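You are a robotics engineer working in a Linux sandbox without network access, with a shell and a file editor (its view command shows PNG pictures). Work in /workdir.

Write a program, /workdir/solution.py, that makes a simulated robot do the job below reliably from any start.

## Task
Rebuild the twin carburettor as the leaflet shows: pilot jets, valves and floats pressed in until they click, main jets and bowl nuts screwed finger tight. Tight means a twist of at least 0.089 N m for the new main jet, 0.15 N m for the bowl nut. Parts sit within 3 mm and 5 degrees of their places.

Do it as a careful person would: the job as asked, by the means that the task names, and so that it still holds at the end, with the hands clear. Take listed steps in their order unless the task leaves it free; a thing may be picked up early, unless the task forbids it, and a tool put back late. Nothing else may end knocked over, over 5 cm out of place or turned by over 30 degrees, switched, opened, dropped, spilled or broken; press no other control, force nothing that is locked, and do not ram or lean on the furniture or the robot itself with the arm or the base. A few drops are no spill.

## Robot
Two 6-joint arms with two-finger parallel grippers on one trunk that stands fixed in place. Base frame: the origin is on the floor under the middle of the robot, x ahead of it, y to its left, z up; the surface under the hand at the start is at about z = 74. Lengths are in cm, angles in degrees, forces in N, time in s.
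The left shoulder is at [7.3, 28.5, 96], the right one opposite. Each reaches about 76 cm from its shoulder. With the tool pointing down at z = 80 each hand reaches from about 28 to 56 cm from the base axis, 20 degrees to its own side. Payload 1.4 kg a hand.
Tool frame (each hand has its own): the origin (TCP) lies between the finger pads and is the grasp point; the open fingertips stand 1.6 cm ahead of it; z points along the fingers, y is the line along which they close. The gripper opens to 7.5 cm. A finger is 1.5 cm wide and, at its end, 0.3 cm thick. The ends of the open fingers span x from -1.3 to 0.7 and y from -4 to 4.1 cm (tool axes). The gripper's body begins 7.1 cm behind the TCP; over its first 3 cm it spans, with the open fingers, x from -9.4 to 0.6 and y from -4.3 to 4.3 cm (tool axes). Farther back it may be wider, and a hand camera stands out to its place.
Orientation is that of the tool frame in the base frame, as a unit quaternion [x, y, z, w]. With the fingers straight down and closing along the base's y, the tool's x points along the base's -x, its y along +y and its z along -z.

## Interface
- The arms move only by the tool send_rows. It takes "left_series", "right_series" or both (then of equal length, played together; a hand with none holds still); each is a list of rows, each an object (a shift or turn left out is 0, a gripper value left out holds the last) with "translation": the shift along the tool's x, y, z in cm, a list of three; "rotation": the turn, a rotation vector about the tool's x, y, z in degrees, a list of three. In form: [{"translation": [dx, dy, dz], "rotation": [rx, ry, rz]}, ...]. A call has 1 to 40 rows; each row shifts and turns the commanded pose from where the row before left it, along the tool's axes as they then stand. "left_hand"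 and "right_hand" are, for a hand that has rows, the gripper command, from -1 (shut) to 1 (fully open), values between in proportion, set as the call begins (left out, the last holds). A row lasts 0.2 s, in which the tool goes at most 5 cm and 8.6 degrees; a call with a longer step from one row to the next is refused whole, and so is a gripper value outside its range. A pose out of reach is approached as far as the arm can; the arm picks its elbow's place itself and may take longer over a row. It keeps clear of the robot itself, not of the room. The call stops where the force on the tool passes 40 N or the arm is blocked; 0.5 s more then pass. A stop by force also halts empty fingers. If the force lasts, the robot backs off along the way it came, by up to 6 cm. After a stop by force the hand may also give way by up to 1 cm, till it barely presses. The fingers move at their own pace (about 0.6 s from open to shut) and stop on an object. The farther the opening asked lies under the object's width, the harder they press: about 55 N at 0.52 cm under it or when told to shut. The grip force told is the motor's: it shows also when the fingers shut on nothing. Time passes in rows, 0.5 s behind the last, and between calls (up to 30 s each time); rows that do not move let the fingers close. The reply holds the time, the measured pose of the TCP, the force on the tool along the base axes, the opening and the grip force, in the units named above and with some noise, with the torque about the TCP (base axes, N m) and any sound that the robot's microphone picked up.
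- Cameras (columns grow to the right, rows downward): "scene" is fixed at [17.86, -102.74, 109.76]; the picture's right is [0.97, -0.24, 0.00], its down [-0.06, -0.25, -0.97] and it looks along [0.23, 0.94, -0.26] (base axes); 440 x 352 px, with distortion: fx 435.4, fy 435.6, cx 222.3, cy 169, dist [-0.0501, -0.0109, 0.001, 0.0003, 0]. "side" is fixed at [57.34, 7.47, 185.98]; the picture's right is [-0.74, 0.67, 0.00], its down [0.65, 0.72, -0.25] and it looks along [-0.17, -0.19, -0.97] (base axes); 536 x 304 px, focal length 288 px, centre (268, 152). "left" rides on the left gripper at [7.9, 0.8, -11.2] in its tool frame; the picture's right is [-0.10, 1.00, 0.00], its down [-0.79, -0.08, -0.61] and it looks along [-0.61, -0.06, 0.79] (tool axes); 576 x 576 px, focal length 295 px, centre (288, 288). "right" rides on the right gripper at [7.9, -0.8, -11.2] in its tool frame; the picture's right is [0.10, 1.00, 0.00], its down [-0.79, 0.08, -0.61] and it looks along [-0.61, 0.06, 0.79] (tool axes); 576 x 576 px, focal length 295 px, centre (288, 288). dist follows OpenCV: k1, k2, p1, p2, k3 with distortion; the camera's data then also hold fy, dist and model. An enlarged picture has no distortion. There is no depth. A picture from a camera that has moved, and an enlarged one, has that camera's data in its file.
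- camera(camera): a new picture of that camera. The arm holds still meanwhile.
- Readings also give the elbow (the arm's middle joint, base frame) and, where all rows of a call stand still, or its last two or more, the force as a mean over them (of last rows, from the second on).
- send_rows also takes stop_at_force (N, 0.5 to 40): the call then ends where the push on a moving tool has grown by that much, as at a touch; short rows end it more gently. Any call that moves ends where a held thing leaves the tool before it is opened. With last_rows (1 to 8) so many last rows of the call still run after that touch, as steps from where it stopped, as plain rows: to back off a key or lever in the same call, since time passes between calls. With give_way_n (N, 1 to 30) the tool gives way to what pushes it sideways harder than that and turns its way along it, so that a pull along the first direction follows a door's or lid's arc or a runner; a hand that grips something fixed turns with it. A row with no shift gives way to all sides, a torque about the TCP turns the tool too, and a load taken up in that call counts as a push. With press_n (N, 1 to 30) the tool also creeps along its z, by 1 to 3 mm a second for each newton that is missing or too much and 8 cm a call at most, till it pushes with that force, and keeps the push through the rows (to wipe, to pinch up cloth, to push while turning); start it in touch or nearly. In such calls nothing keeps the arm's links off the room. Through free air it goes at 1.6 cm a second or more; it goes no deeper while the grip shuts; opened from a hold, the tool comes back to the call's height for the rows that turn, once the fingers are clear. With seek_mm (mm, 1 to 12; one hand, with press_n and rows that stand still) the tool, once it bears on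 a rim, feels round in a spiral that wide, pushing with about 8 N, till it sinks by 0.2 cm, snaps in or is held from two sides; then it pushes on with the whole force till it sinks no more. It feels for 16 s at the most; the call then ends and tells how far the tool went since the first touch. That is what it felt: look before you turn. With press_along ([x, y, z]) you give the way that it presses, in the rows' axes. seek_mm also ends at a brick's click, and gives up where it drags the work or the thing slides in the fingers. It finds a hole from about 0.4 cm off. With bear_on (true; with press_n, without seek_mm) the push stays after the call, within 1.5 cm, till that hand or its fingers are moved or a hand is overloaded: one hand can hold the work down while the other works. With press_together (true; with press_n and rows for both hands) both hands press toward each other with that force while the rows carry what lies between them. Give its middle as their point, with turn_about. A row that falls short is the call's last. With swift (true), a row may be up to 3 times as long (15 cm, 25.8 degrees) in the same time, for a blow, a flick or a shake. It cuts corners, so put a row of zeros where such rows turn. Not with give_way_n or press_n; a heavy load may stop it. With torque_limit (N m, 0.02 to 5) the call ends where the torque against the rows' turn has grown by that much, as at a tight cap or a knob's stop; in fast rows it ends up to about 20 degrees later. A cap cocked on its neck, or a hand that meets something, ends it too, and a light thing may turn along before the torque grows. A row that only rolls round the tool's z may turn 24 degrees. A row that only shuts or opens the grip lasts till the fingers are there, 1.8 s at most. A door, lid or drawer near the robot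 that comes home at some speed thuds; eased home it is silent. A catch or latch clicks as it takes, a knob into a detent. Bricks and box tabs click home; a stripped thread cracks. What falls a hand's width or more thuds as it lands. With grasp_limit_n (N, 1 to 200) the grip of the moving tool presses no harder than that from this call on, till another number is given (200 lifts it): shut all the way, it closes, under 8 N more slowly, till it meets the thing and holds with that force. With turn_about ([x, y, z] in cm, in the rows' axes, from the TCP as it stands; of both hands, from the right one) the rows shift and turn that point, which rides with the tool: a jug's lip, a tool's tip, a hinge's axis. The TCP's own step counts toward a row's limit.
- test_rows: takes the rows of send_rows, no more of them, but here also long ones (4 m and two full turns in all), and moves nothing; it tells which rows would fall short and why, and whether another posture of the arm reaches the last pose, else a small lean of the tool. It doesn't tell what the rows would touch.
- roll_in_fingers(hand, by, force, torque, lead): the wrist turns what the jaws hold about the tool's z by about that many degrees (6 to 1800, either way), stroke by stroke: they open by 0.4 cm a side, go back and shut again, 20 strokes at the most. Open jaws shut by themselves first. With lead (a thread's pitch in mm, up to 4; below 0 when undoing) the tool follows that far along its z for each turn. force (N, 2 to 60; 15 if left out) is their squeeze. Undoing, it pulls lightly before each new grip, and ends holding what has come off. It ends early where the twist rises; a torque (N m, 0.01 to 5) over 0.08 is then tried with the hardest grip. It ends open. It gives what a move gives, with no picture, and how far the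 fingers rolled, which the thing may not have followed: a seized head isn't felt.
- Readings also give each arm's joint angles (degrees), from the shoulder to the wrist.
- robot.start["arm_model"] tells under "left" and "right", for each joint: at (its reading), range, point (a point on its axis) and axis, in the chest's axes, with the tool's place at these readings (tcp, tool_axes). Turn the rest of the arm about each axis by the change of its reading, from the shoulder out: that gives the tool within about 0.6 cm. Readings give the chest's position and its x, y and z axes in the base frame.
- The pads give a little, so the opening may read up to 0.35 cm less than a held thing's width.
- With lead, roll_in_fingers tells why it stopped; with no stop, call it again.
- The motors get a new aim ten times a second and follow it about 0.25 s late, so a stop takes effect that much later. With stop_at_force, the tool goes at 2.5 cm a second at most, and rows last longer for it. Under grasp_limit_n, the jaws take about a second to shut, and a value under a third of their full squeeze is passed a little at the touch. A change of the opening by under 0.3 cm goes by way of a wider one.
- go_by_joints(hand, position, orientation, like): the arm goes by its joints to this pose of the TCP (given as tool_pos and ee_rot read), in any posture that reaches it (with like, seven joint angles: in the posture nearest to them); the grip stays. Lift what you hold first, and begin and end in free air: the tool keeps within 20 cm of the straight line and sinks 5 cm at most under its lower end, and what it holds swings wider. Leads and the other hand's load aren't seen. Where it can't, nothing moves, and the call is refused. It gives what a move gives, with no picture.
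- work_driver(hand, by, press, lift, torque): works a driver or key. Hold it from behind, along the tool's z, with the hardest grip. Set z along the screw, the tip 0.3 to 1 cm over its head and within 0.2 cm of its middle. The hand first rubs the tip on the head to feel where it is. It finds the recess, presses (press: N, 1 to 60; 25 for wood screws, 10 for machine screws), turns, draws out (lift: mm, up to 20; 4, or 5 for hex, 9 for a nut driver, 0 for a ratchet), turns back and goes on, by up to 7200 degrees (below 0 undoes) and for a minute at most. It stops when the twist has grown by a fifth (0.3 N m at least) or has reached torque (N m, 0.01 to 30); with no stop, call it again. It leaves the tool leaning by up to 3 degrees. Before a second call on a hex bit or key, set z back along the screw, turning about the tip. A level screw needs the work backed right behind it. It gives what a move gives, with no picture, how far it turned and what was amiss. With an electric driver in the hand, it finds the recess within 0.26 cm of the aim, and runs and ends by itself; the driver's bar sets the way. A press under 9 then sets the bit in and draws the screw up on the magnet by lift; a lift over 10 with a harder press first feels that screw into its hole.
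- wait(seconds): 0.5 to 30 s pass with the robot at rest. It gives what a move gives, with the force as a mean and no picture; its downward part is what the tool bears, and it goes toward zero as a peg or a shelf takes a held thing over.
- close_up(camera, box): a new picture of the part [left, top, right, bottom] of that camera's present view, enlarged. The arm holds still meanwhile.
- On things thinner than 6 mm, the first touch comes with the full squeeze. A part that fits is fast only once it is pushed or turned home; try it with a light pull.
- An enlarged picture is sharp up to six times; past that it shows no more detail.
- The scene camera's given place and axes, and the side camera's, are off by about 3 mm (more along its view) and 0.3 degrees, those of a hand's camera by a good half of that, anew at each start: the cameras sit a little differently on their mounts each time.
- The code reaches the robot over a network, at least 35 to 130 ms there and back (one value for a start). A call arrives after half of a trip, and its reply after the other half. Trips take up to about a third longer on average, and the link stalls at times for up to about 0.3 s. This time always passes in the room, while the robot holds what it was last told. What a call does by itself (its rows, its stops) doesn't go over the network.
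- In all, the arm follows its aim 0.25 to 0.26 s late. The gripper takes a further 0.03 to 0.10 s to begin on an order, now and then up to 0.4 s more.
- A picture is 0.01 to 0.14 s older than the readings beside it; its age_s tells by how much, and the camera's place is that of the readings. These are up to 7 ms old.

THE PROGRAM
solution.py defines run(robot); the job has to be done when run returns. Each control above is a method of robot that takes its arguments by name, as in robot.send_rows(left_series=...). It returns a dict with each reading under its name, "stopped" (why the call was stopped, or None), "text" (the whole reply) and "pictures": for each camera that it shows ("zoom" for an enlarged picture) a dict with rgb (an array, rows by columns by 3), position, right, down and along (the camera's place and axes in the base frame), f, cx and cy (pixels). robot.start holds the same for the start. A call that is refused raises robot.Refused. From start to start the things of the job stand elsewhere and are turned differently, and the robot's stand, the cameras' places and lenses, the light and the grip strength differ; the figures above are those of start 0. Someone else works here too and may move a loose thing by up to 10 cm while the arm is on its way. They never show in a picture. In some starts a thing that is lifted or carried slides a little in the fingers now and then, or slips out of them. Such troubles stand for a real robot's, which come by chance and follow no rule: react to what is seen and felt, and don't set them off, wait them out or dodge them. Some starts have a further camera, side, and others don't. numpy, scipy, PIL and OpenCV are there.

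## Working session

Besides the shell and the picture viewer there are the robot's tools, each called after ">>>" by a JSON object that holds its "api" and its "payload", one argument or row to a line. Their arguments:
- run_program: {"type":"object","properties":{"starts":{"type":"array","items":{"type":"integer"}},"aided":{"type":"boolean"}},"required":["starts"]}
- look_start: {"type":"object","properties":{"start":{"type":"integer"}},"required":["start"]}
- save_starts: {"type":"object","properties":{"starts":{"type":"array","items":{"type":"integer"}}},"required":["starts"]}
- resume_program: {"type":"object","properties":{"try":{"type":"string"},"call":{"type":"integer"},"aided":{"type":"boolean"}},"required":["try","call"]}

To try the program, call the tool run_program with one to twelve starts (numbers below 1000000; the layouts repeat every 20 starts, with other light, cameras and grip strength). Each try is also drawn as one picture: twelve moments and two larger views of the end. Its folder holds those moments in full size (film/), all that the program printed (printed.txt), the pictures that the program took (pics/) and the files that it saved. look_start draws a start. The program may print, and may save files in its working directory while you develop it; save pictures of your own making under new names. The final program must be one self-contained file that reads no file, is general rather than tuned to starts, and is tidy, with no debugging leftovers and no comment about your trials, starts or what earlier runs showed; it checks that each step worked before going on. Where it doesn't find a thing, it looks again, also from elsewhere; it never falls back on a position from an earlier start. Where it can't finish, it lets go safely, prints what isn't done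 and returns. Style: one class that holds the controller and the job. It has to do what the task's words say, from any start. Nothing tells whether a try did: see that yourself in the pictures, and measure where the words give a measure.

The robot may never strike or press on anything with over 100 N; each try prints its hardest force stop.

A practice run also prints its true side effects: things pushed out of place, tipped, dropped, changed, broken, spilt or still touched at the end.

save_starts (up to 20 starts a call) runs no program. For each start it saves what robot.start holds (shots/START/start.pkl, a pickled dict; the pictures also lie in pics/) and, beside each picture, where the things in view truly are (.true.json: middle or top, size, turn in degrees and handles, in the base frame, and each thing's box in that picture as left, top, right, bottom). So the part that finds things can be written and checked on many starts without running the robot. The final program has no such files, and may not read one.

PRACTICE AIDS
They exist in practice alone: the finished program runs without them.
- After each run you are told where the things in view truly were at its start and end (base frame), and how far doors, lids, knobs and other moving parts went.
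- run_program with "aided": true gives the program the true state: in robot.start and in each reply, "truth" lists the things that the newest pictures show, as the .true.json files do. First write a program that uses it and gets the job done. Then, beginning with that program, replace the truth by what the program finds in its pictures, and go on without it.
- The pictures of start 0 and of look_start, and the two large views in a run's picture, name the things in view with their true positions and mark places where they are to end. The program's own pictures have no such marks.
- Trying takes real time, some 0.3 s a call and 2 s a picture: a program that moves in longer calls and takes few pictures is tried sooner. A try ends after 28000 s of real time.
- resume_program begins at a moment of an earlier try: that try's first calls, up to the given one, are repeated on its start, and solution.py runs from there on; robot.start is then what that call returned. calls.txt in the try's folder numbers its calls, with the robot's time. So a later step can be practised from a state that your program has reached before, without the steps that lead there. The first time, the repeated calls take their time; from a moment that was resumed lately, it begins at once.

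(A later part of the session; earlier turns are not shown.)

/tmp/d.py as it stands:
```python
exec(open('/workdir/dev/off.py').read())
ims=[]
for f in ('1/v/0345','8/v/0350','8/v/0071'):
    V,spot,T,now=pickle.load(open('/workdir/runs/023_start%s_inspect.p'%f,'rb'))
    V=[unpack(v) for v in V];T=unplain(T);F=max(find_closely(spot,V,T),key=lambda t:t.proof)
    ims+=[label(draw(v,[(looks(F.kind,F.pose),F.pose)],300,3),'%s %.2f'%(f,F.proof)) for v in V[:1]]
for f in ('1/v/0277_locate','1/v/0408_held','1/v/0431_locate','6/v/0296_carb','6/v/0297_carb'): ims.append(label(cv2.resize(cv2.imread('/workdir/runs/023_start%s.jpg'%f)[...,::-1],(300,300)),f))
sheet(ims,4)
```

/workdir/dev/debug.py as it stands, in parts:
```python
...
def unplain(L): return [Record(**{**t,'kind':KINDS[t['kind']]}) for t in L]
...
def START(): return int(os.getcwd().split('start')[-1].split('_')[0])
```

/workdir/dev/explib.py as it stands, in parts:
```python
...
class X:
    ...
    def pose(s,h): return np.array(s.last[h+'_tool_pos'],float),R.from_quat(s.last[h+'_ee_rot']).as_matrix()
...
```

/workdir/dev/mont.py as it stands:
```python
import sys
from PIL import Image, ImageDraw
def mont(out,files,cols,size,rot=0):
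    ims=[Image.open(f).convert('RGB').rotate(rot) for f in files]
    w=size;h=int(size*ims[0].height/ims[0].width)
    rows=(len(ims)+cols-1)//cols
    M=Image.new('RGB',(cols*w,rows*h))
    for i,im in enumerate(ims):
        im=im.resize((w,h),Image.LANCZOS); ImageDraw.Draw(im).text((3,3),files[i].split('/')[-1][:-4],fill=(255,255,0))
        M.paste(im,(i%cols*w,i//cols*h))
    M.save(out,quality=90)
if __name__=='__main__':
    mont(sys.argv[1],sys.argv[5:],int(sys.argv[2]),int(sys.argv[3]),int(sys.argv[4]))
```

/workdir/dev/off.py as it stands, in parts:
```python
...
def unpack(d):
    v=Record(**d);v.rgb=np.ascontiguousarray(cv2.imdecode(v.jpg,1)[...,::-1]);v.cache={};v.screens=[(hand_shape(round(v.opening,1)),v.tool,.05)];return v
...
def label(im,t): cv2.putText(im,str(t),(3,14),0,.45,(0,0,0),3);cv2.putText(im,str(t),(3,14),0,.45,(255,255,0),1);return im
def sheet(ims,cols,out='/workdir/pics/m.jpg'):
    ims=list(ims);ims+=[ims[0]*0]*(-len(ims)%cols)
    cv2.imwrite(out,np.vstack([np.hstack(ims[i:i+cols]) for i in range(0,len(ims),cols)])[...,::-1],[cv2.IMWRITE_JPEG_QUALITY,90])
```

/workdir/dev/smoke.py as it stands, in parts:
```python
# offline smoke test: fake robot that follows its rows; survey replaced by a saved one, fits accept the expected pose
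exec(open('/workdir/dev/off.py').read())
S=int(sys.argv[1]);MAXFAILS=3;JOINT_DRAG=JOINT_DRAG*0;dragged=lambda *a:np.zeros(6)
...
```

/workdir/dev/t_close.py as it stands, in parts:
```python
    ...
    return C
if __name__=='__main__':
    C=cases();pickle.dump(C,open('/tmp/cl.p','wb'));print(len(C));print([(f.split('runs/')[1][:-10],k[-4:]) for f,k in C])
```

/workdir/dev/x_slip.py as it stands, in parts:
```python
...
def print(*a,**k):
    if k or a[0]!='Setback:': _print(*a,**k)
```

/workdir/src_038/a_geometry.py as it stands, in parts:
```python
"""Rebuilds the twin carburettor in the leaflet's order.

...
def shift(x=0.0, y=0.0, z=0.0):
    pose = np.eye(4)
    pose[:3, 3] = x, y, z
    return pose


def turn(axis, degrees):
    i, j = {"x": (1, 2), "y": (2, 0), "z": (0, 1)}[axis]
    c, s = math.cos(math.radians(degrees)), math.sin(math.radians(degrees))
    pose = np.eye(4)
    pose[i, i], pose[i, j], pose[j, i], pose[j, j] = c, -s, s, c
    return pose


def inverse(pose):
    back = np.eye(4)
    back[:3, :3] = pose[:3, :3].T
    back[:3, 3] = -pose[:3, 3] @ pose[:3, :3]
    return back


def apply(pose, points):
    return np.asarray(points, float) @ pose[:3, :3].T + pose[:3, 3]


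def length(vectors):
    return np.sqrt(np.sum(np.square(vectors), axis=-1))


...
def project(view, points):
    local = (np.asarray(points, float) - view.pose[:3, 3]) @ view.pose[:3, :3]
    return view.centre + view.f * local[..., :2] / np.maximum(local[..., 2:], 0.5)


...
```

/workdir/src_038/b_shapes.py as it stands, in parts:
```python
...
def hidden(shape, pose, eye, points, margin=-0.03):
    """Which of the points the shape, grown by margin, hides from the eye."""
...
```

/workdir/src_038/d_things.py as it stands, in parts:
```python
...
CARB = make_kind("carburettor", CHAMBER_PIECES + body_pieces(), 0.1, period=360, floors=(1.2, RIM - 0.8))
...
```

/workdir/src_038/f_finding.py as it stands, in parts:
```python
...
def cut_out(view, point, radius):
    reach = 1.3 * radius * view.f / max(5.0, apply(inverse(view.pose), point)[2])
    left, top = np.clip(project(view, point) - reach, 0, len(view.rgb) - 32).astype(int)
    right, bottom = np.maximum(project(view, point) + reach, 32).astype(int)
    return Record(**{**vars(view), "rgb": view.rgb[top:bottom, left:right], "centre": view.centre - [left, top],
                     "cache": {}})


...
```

```bash
cd /workdir && cat > dev/t_at.py <<'E'
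# python dev/t_at.py RUN:START:CALL x y z radius [n] : cut-outs of a saved survey round a TRUE point
exec(open('/workdir/dev/off.py').read())
def load(a):
    r,s,n=a.split(':');V,T,truth,_=pickle.load(open('/workdir/runs/%s_start%s/v/%04d_survey.p'%(r,s,int(n)),'rb'));return [unpack(v) for v in V],unplain(T),truth
def mine(T,truth,p):
    c=[t for t in T if t.kind is CARB][0];t=[t for t in truth if t['name']=='twin carburettor'][0]
    return apply(c.pose@inverse(shift(*t['centre'][:2],74)@turn('z',t['yaw'])),p)
if __name__=='__main__' and sys.argv[0].endswith('t_at.py'):
  ims=[]
  for a in sys.argv[1:]:
    a,*x=a.split(',');x=list(map(float,x));V,T,truth=load(a);p=mine(T,truth,x[:3]);print(a,p,apply(inverse([t for t in T if t.kind is CARB][0].pose),p));n=0
    for i,v in sorted(enumerate(V),key=lambda iv:length(iv[1].pose[:3,3]-p)):
        q=project(v,p)
        if q.min()>0 and q.max()<len(v.rgb) and not hidden(v.screens[0][0],v.tool,v.pose[:3,3],p[None])[0] and n<12:
            ims.append(label(np.ascontiguousarray(cv2.resize(cut_out(v,p,x[3]).rgb,(260,260),interpolation=cv2.INTER_CUBIC)[::-1,::-1]),'%s %d'%(a[4:],i)));n+=1
    ims+=[ims[0]*0]*(-len(ims)%6)
  sheet(ims,6)
E
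rm -f pics/m.jpg; python dev/t_at.py 039:110:341,41.9,-0.1,75.7,4 039:113:333,43.1,-14.1,74.9,4 039:101:517,51.6,-8.3,81.1,7
```

```text
039:110:341 [41.49  0.92 75.72] [ 0.52 -4.31  1.7 ]
039:113:333 [ 42.59 -13.92  75.01] [13.32  0.44  0.9 ]
039:101:517 [50.68 -8.95 81.21] [6.12 5.3  7.1 ]
```

View /workdir/pics/m.jpg

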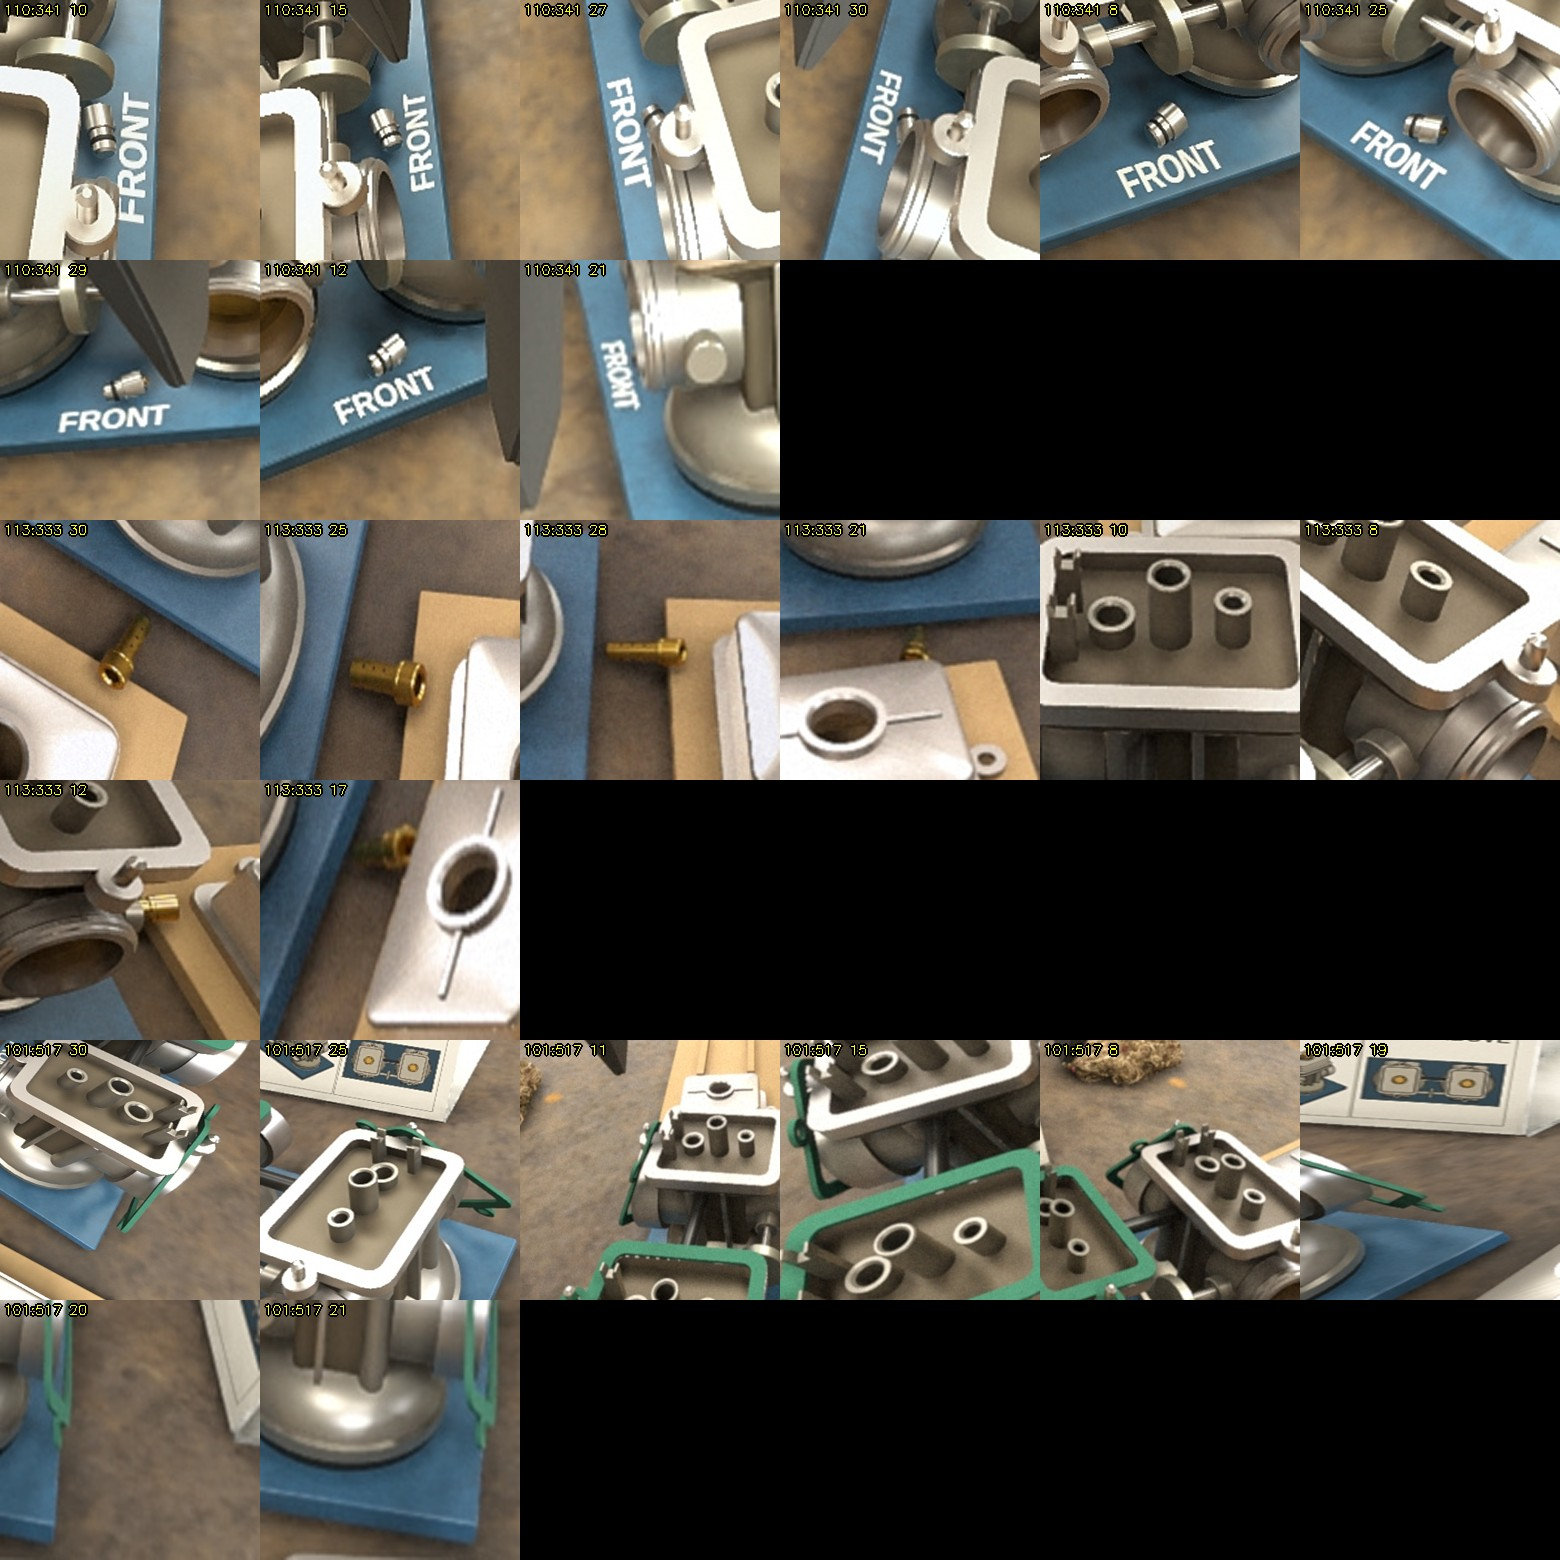

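```bash
cd /workdir && dev/lg 039 110 75 150 130 | grep -v settled | head -30; echo; dev/lg 039 107 279 396 150 | grep -v settled | head -40; echo;  dev/lg 039 101 804 985 150 | grep -vE "settled|lower" | head -50; grep -E "INSPECT \[ ?4[1-4]\.[0-9 ]* +-1[2-5]" runs/039_start113/log.txt | cut -c1-220; grep FOUND runs/039_start113/log.txt | sed -n 4p
```

```text
76 t192 carb [ .02 -.02 .04] [ . -. -.] share .77 len 99.2
78 t195 hover [-.03 .02] h .93 tilt .0 F [1.4, -.6, -.8] Tz -.02 op .86
80 t197 SETBACK dropped on purpose
83 t201 ===== float valve 0 1
85 t206 carb [ . -.01 -.01] [ .1 .1 -.1] share .76 len 164.0
86 t206 locate [-.2 .59 .04] [-. . -.] share .16 len 16.0
88 t210 carb [-.02 .03 .01] [ . -. .1] share .78 len 138.8
89 t210 locate [ .35 -.12 .1 ] [ .3 -. . ] share .36 len 11.9
91 t215 carb [ .06 .05 -.04] [-. . .] share .80 len 232.4
92 t215 locate [ .25 .76 -.09] [ .2 -. . ] share .23 len 16.7
94 t221 carb [-.14 -.11 .04] [-. . -.] share .76 len 140.4
95 t221 locate [-.66 -.63 -.02] [ .2 -.1 -. ] share .22 len 17.0
150 t320 FOUND ['bowl nut', 'float valve'] [[35.4, -41.1, 77.0], [54.6, 46.5, 74.6], [66.0, -46.2, 74.6], [52.5, -2.4, 74.6], [58.

279 t560 INSPECT [ 43.8 -17.7 76.2] 2 emulsion tube .69 [ 45.2 -17.7 74.6] [1. . .]; emulsion tube .68 [ 45.2 -17.7 74.7] [1. . .]; emulsion tube .51 
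279 t560 PLAN [ 45.2 -17.7 74.6] up .02 [r 11/.04>14/.24 c18 @[ 34.7 -24.7 75.2]] [r -26/.12>60/-.03 c17 @[ 40.4 -11.3 84.1]]
281 t595 locate [-.01 .06 -.03] [-.3 -1.6 -. ] share .68 len 12.0
282 t595 board [-. -.04 -.03] [-. -. -.] share .96 len 13.2
292 t604 locate [-.06 .15 . ] [-.2 -.6 -. ] share .78 len 10.8
299 t610 held up 7 [-.17 .17 . ] [3.5, -2.3, .0] [ 1.27 .28 -.22 2.81 2.53 -.22]
299 t610 SETBACK something holds the hand up
302 t614 ===== emulsion tube 1 2
355 t706 FOUND ['emulsion tube'] [[46.5, -17.7, 74.6], [44.1, -17.7, 75.4], [46.5, -15.0, 75.4], [53.1, -57.9, 74.6], [55.2, -56.4, 74.6], [55.5, -16.
359 t744 INSPECT [ 46.5 -17.7 74.6] 2 emulsion tube .70 [ 45.3 -17.8 74.4] [1. . .1]; emulsion tube .70 [ 45.3 -17.8 74.4] [1. . .1]; emulsion tube .7
359 t744 PLAN [ 45.3 -17.8 74.4] up .09 [r -19/-.13>70/-.01 c42 @[ 40.4 -11.3 84.1]]
361 t770 locate [-.06 .1 .07] [ .6 -.2 -. ] share .69 len 9.8
362 t770 board [-. -.04 -. ] [-. . -.] share .99 len 6.3
367 t774 locate [ .01 -.01 .05] [-.3 .8 . ] share .74 len 9.7
374 t780 held up 7 [-.12 -.06 -.29] [4.8, .1, 5.0] [ .3 1.75 .62 -1.77 -2.68 -.62]
374 t780 SETBACK something holds the hand up
377 t784 ===== emulsion tube 1 3
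377 t784 PLAN [ 45.2 -17.7 74.5] up .08 [r -19/.01>70/-.01 c40 @[ 40.4 -11.3 84.1]]
379 t803 locate [ . .01 -.01] [ .1 -.3 -. ] share .71 len 9.9
380 t803 board [ . -.02 -. ] [. . .1] share .99 len 6.6
385 t807 locate [-. -.01 -.03] [-.1 .5 . ] share .78 len 9.3
393 t814 held up 8 [-.1 -.03 -.24] [-.1, .2, 7.3] [ .53 1.32 1.82 -1.89 -2.95 -.02]
393 t814 SETBACK something holds the hand up
396 t817 ===== pilot jet 0 0
396 t817 PLAN [45.6 7.4 75. ] up 1.00 [l 10/.43>10/.22 c4 @[38.6 -.3 84.2]]

804 t1588 FOUND ['gasket'] []
804 t1588 PLAN [ 39.1 -28. 76.7] up -1.00 [r 14/1.50>10/1.50 c8 @[ 40.3 -21.4 78.3]] [r 65/-.06>-57/.92 c29 @[ 39.3 -20.4 79.3]] [r 30/1.33>30/1.23 c4
806 t1622 locate [ .24 -.1 -.01] [ .3 -. -. ] share .55 len 75.2
810 t1626 locate [ .06 -.01 .03] [-.1 -.1 .1] share .55 len 76.7
813 t1629 shut 6.53 27.3 [-.01 .04 .25]
814 t1630 bring 1.58 1.5 [12. 30. 20. 34. -9. 57.]
816 t1632 held [ .02 -. -.07] [ .2 .2 -.2] share .50 len 72.4
816 t1632 bring 1.58 1.5 [12. 30. 20. 34. -8. 57.]
823 t1645 rose [.03 .07 2.82] 7.42
824 t1645 locate [-.11 -.01 .04] [-.3 .2 -. ] share .55 len 75.6
824 t1645 PLAN [ 40.3 -21.3 76.6] up -1.00 [r 65/-.01>-57/.92 c28 @[ 39.3 -20.4 79.3]] [r 30/1.33>30/1.23 c4 @[45.5 -7.5 85. ]]
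826 t1652 locate [ .27 -.04 -.05] [ .1 -.1 .4] share .64 len 86.0
835 t1661 locate [ .02 -.02 -.05] [-1.6 -.1 -.8] share .53 len 60.1
838 t1664 shut 6.54 27.9 [. 2.17 .21]
839 t1666 bring 11.5 .91 [ 48. 39. 35. 21. -57. -84.]
842 t1676 held [-.49 .5 -.1 ] [ 9.3 .1 -.1] share .66 len 87.1
842 t1676 SETBACK the bowl lies awkwardly in the fingers
846 t1682 held [.01 .01 .01] [. . .2] share .64 len 87.5
857 t1708 rose [ .28 -.17 3.35] 7.42
858 t1708 locate [ .43 .02 -.42] [-1.1 -. .4] share .61 len 81.4
858 t1708 ===== bowl 1 2
911 t1803 FOUND ['gasket'] []
911 t1803 PLAN [ 39.1 -39.8 75.7] up -1.00 [r 20/1.50>20/1.50 c8 @[ 40.3 -21.5 78.3]] [r 65/-.06>-57/.79 c29 @[ 37.6 -41. 78.5]] [r 30/1.31>30/1.50 c4
913 t1833 locate [ .22 -.12 .1 ] [-.2 -.2 . ] share .56 len 77.4
919 t1839 locate [ .11 -.04 -.02] [.3 .1 .1] share .49 len 78.8
922 t1842 shut 6.52 28.6 [-.01 .06 .26]
923 t1844 bring 2.27 1.5 [ 17. 26. 27. 27. -18. 60.]
925 t1847 held [ . .02 -.1 ] [ .1 -.1 -. ] share .52 len 74.5
925 t1847 bring 1.27 1.5 [ 17. 26. 26. 28. -18. 60.]
932 t1859 rose [.15 .05 2.93] 7.42
933 t1859 locate [.13 . . ] [-.3 -.1 .2] share .55 len 77.0
933 t1859 PLAN [ 40.6 -21.4 76.6] up -1.00 [r 65/.00>-57/.79 c28 @[ 37.6 -41. 78.5]] [r 30/1.31>30/1.50 c4 @[45.5 -7.5 85.1]]
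935 t1866 locate [ .28 .01 -.01] [.2 .1 .1] share .63 len 86.0
941 t1871 locate [-.03 .06 -.12] [-1.7 -.1 -.7] share .54 len 58.7
946 t1876 shut 6.53 28.9 [-.01 2.11 .16]
947 t1878 bring 11.62 .74 [-52. 42. 33. 27. 56. 76.]
949 t1886 held [-.42 -.41 -.08] [8.8 .2 .5] share .64 len 88.2
949 t1886 SETBACK the bowl lies awkwardly in the fingers
953 t1891 held [ .01 -.01 .01] [-. -. -.2] share .64 len 88.2
964 t1914 rose [ .37 -.09 3.29] 7.42
965 t1914 locate [-.4 .05 -.59] [-1.3 -.8 .4] share .60 len 80.6
965 t1914 ===== bowl 1 3
965 t1914 PLAN [ 38.8 -40.2 75.9] up -1.00 [r 20/1.50>20/1.50 c8 @[ 40.3 -21.5 78.3]] [r 65/-.06>-57/.34 c30 @[ 40.3 -23. 79.3]] [r 30/1.33>30/1.50 c5
967 t1922 locate [-.15 .2 -.08] [-.3 -.2 -.2] share .56 len 77.0
973 t1928 locate [ .07 -.03 -.03] [.2 . .1] share .51 len 78.8
977 t1932 shut 6.52 28.4 [-. .01 .16]
978 t1933 bring 2.27 1.5 [ 17. 26. 27. 27. -18. 60.]
980 t1937 held [-.13 .14 -.59] [-12.5 .1 -. ] share .57 len 78.1
980 t1937 bring 3.22 1.5 [ 23. 23. 33. 21. -30. 64.]
 # 981 send_rows stopped in row 4 (right hand): the held thing left the tool; the commanded pose is now the measured one []
337 t711 INSPECT [ 42.6 -13.8  74.6] 2 emulsion tube 0.52 [ 42.7 -13.9  74.5] [ 0.1 -1.   0. ]; emulsion tube 0.51 [ 42.8 -14.   74.5] [ 0.1 -1.   0. ]; emulsion tube 0.49 [ 42.5 -13.8  74.4] [-0.2 -1.   0.1];
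518 t1241 INSPECT [ 42.6 -12.9  74.6] 2 emulsion tube 0.56 [ 42.8 -13.9  74.5] [-0.1 -0.9  0.3]; emulsion tube 0.54 [ 42.6 -13.9  74.8] [ 0. -1.  0.]; emulsion tube 0.54 [ 42.7 -13.9  74.7] [ 0.  -1.   0.1];
654 t1599 INSPECT [ 42.6 -13.8  74.6] 2 emulsion tube 0.58 [ 42.8 -14.   74.5] [ 0.  -1.   0.1]; emulsion tube 0.55 [ 42.8 -14.   74.4] [ 0.  -1.   0.1]; emulsion tube 0.50 [ 42.7 -13.9  74.7] [ 0.1 -1.  -0. ];
888 t2222 INSPECT [ 42.3 -15.3  75.4] 2 emulsion tube 0.59 [ 42.6 -13.9  74.8] [ 0.  -1.   0.1]; emulsion tube 0.57 [ 42.7 -14.   74.6] [-0.  -1.   0.1]; emulsion tube 0.36 [ 42.5 -14.   74.4] [0.  1.  0.1];
908 t2281 INSPECT [ 42.6 -13.5  74.6] 2 emulsion tube 0.55 [ 42.7 -14.   74.6] [ 0.  -1.   0.1]; emulsion tube 0.50 [ 42.7 -13.9  74.6] [ 0.  -1.   0.1]; emulsion tube 0.50 [ 42.8 -14.   74.5] [ 0.  -1.   0.1];
333 t673 FOUND ['emulsion tube'] [[42.6, -13.8, 74.6], [50.4, 45.3, 74.6], [46.8, 9.0, 76.2], [53.1, 45.3, 74.6], [47.4, 6.9, 75.4], [53.4, -11.1, 74.6], [47.7, 4.2, 74.6], [52.8, -52.8, 74.6]]
```

```bash
cd /workdir && rm -f pics/m.jpg; v=runs/039_start107/v; w=runs/039_start110/v; u=runs/039_start101/v; python dev/mont.py pics/m.jpg 4 400 0 $v/0292_locate.jpg $v/0299_fail.jpg $v/0374_fail.jpg $v/0393_fail.jpg $w/0080_fail.jpg $w/0085_carb.jpg $w/0088_carb.jpg $u/0430_fail.jpg $u/0835_locate.jpg $u/0842_held.jpg $u/0980_held.jpg $u/0981_fail.jpg; grep -A1 "held up" runs/039_start107/log.txt | head; grep " at right" runs/039_start107/log.txt
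```

```text
299 t610 held up 7 [-0.17  0.17  0.  ] [3.5, -2.3, 0.0] [ 1.27  0.28 -0.22  2.81  2.53 -0.22]
299 t610 SETBACK something holds the hand up
--
374 t780 held up 7 [-0.12 -0.06 -0.29] [4.8, 0.1, 5.0] [ 0.3   1.75  0.62 -1.77 -2.68 -0.62]
374 t780 SETBACK something holds the hand up
--
393 t814 held up 8 [-0.1  -0.03 -0.24] [-0.1, 0.2, 7.3] [ 0.53  1.32  1.82 -1.89 -2.95 -0.02]
393 t814 SETBACK something holds the hand up
   at right [ 40.2 -13.4  90.2] lean 10 [ 25.  25.  -3.  64. -11.  68.] op 0.0
   at right [ 46.9 -17.6  74.7] lean 13 [17. 45.  3. 29. -8. 25.] op 2.48
   at right [ 46.5 -17.6  75. ] lean -19 [  8.  73. -44.  74.  20.  10.] op 1.59
   at right [ 46.5 -17.6  75. ] lean -20 [  8.  74. -45.  74.  20.  10.] op 1.59
   at right [ 42.9 -27.7  86. ] lean 8 [  5.  27.   5.  49.   0. -16.] op 0.0
   at right [ 33.9 -21.5  91.5] lean 9 [ 20.   7.  18.  58.   4. -43.] op 0.0
```

View /workdir/pics/m.jpg

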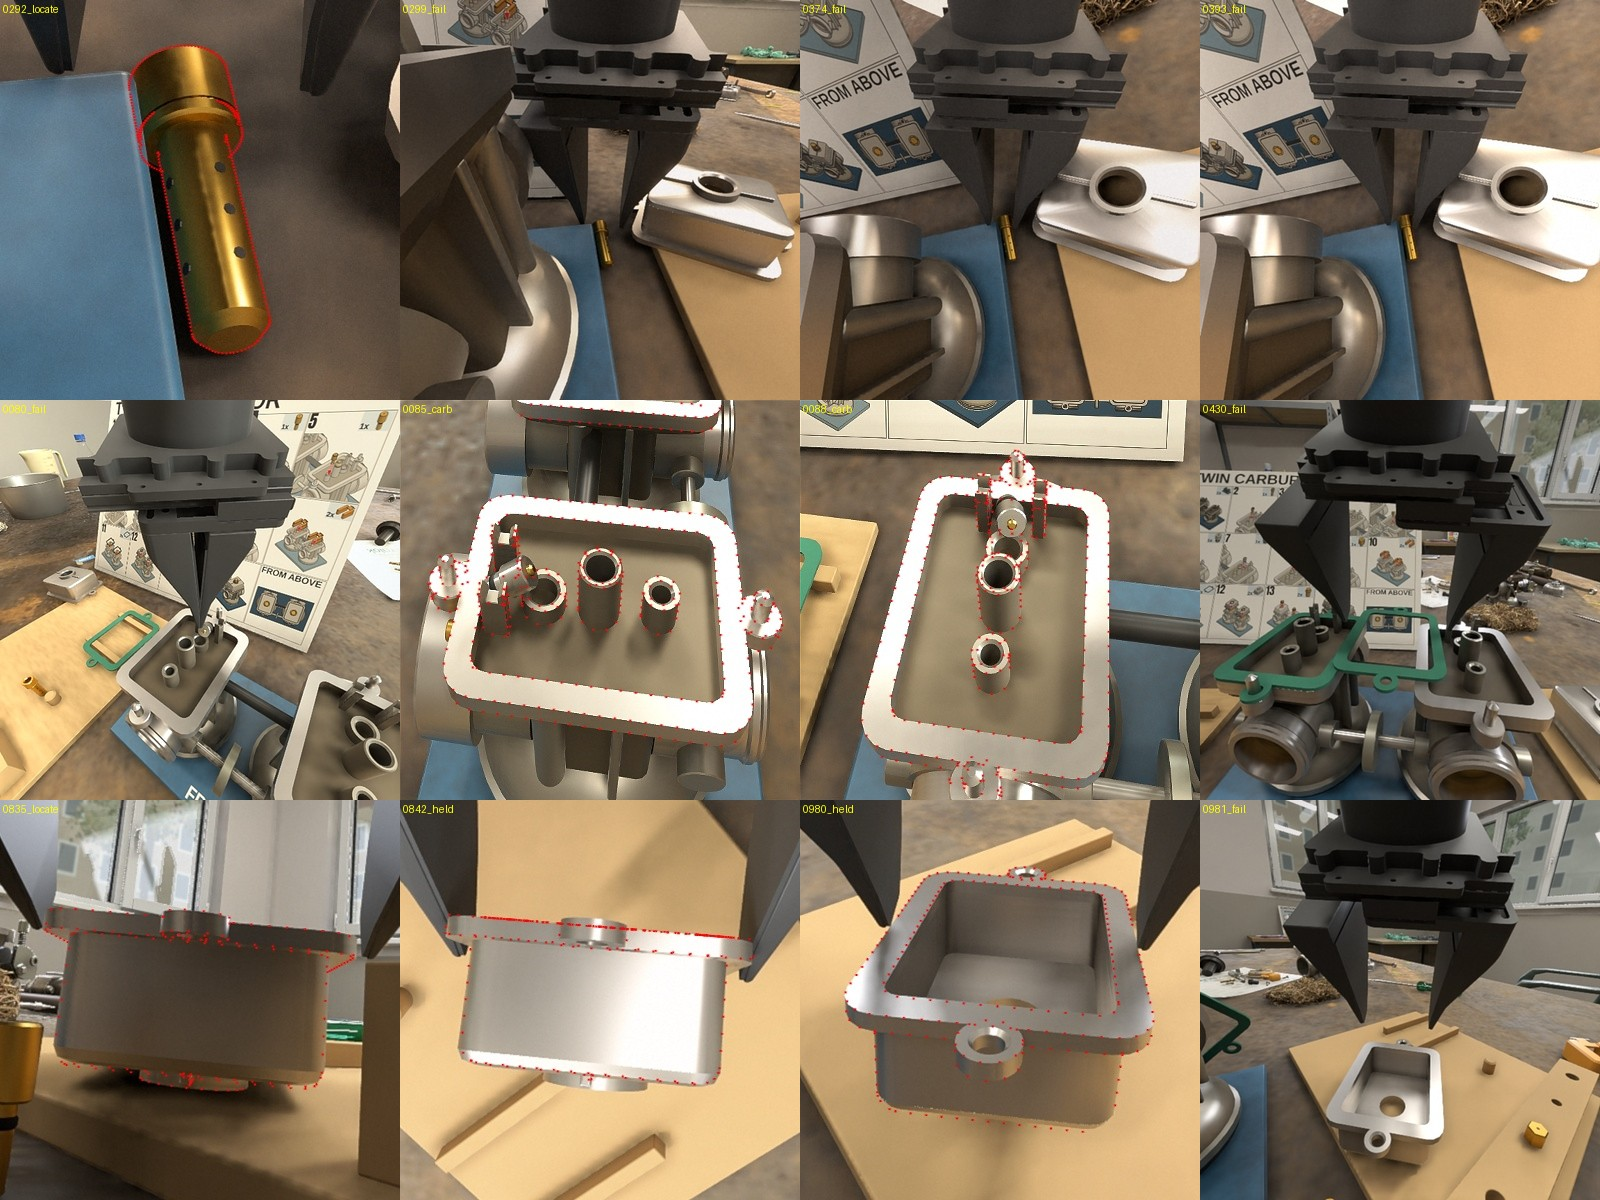

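```bash
cd /workdir && sed -n '/^def make_shape/,$p' src/b_shapes.py; grep -n "^def " src/a_geometry.py; sed -n '/^def aimed/,/^def /p;/^def alike/,/^def /p' src/a_geometry.py; cat dev/t_close.py; grep -E "INSPECT" runs/039_start110/log.txt | grep -E "84\.[0-9]\] 2" | sed 's/  */ /g' | cut -c1-120 | head -8
```

```text
def make_shape(pieces, spacing):
    edges = np.concatenate([loft_edges(piece) for piece in pieces if piece.seen])
    return shape_from(edges, [solid for piece in pieces if piece.solid for solid in loft_solids(piece)], spacing)


def contour_of(shape, heights=()):
    """The shape without its creases, except for those at these heights."""
    kept = (abs(shape.points[:, 2:] - np.array(heights)) < 0.005).any(1) & (abs(shape.tangents[:, 2]) < 0.01)
    return Record(**{**vars(shape), "sharp": kept})


def thinned(points, cell):
    return points[np.unique(np.round(points / cell), axis=0, return_index=True)[1]]


def hidden(shape, pose, eye, points, margin=-0.03):
    """Which of the points the shape, grown by margin, hides from the eye."""
    back = inverse(pose)
    eye, points = apply(back, eye), apply(back, points)
    rays, to_middles = unit(points - eye), shape.middles - eye
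    ray, solid = np.nonzero(np.sum(to_middles ** 2, axis=1) - (rays @ to_middles.T) ** 2
                            < (shape.radii + margin) ** 2)
    at_eye = (shape.planes @ np.r_[eye, 1].astype(np.float32) - np.float32(margin))[solid]
    rate = (shape.planes[solid, :, :3] @ (points - eye).astype(np.float32)[ray, :, None])[..., 0] + np.float32(1e-9)
    crossing = -at_eye / rate
    enter, leave = np.where(rate < 0, crossing, 0).max(1), np.where(rate > 0, crossing, 1).min(1)
    return np.bincount(ray[(0 < enter) & (enter < leave)], minlength=len(points)) > 0


def clearance(shape, pose, points, limit=2.0):
    """The least distance from the points to the shape, at most limit; negative inside."""
    points = apply(inverse(pose), points)
    gaps = np.sum(points ** 2, axis=1)[:, None] + np.sum(shape.middles ** 2, axis=1) - 2 * points @ shape.middles.T
    point, solid = np.nonzero(gaps < (shape.radii + limit) ** 2)
    if len(point) == 0:
        return limit
    extended = np.column_stack([points, np.ones(len(points))]).astype(np.float32)
    return min(limit, float((shape.planes[solid] @ extended[point, :, None]).max(1).min()))
24:def shift(x=0.0, y=0.0, z=0.0):
30:def turn(axis, degrees):
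38:def inverse(pose):
45:def apply(pose, points):
49:def length(vectors):
53:def unit(vectors):
57:def wrap(degrees, period=360.0):
61:def heading(vector):
65:def angle(a, b):
69:def nudged(pose, step):
76:def offset(origin, pose):
82:def alike(one, other, distance, degrees):
87:def blend(start, end, count):
92:def raised(pose, height):
96:def spun(pose, about, degrees):
101:def aimed(pose, axis):
120:def joint_frames(hand, joints):
130:def forward(hand, joints):
134:def backward(hand, tool):
150:def joint_margin(joints):
154:def load_torques(hand, joints, point, force):
160:def weight_torques(joints):
169:def joint_errors(trim, joints, swing):
175:def dragged(lag, joints, move):
181:def stand_error(hand, trim):
185:def true_tool(hand, trim, joints, swing):
189:def read_joints(hand, trim, tool, swing=0.0):
195:def pointing(yaw, pitch):
202:def camera_pose(picture):
209:def project(view, points):
214:def from_above(view, image, height, corner, size, cell):
def alike(one, other, distance, degrees):
    step = offset(one, other)
    return length(step[:3]) < distance and length(step[3:]) < degrees


def blend(start, end, count):
def aimed(pose, axis):
    """The pose turned the shortest way so that its z lies along axis."""
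    local = unit(axis @ pose[:3, :3])
    return nudged(pose, np.r_[0, 0, 0, unit(np.cross(UP, local)) * angle(UP, local)])


# ---------------------------------------------------------------- arms

ARM_BASE = {"left": np.array([6.0, 30.0, 96.0]), "right": np.array([6.0, -30.0, 96.0])}
LINKS = [((0, 0, 0), "z"), ((2, 0, 0), "y"), ((0, 0, 26.4), "y"), ((24.5, 0, 6), "y"), ((7.4, 0, 0), "z"),
         ((0, 0, 0), "x")]
FLANGE = shift(16.635, 0, -4.4) @ turn("y", 90)
JOINT_RANGE = np.radians([[-148, 148], [-88, 118], [-72, 85], [-88, 88], [-88, 88], [-118, 118]])
JOINT_PLAY = np.array([-0.105, 0.02, 0, 0.15, 0.15, 0])
JOINT_STIFFNESS = np.array([80, 80, 80, 10, 10, 10])
JOINT_SAG = np.array([0, 0.04, 0.11, 0, 0.3, 0])
JOINT_DRAG = np.array([0.12, 0.06, 0.25, 0.16, 0.17, 0.16])


def joint_frames(hand, joints):
exec(open('/workdir/dev/off.py').read())
# inspections at which truth has a small part within 2.5 cm
def cases():
    C=[]
    for f in sorted(glob.glob('/workdir/runs/0[2-9]*/v/*_inspect.p')):
        V,spot,T,now=pickle.load(open(f,'rb'))
        near=[t for t in now if t['name'] in NAMES and NAMES[t['name']].lying and length(np.array(t['centre'])-spot)<2.2 and t['tilt']>30]
        if near and V: C.append((f,NAMES[near[0]['name']].name))
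    return C
if __name__=='__main__':
    C=cases();pickle.dump(C,open('/tmp/cl.p','wb'));print(len(C));print([(f.split('runs/')[1][:-10],k[-4:]) for f,k in C])
191 t457 INSPECT [43.3 8.7 84.6] 2 float valve 0.29 [44.5 10. 84.4] [ 1. -0. -0.1]; float valve 0.24 [43.8 7.5 85.3] [0.
195 t471 INSPECT [45.5 8.8 84.6] 2 float valve 0.24 [45.9 7.9 84.6] [-0.1 1. 0. ]; float valve 0.15 [46.4 7.4 84.1] [ 0.
199 t480 INSPECT [47.5 8.9 84.6] 2
203 t488 INSPECT [43.5 5.3 84.6] 2 float valve 0.14 [43.2 4.2 83.9] [-1. 0.1 -0. ]; float valve 0.08 [42.9 4.2 83.9] [ 1
209 t511 INSPECT [45.7 5.4 84.6] 2 float valve 0.30 [45.1 6.9 84.6] [ 1. -0. -0.]; float valve 0.28 [45.1 6.9 84.5] [ 1.
213 t522 INSPECT [47.7 5.5 84.6] 2 float valve 0.14 [48.8 6.3 84.5] [ 0. 0. -1.];
218 t536 INSPECT [43.8 -2.3 84.6] 2 float valve 0.32 [44.2 -3.9 84.3] [ 0. -1. 0.]; float valve 0.01 [44.3 -3.9 84.3] [-
223 t553 INSPECT [46. -2.2 84.6] 2 float valve 0.31 [44.8 -0.9 84.1] [-1. -0.1 0.1]; float valve 0.31 [45.1 -0.9 84.1] [
```

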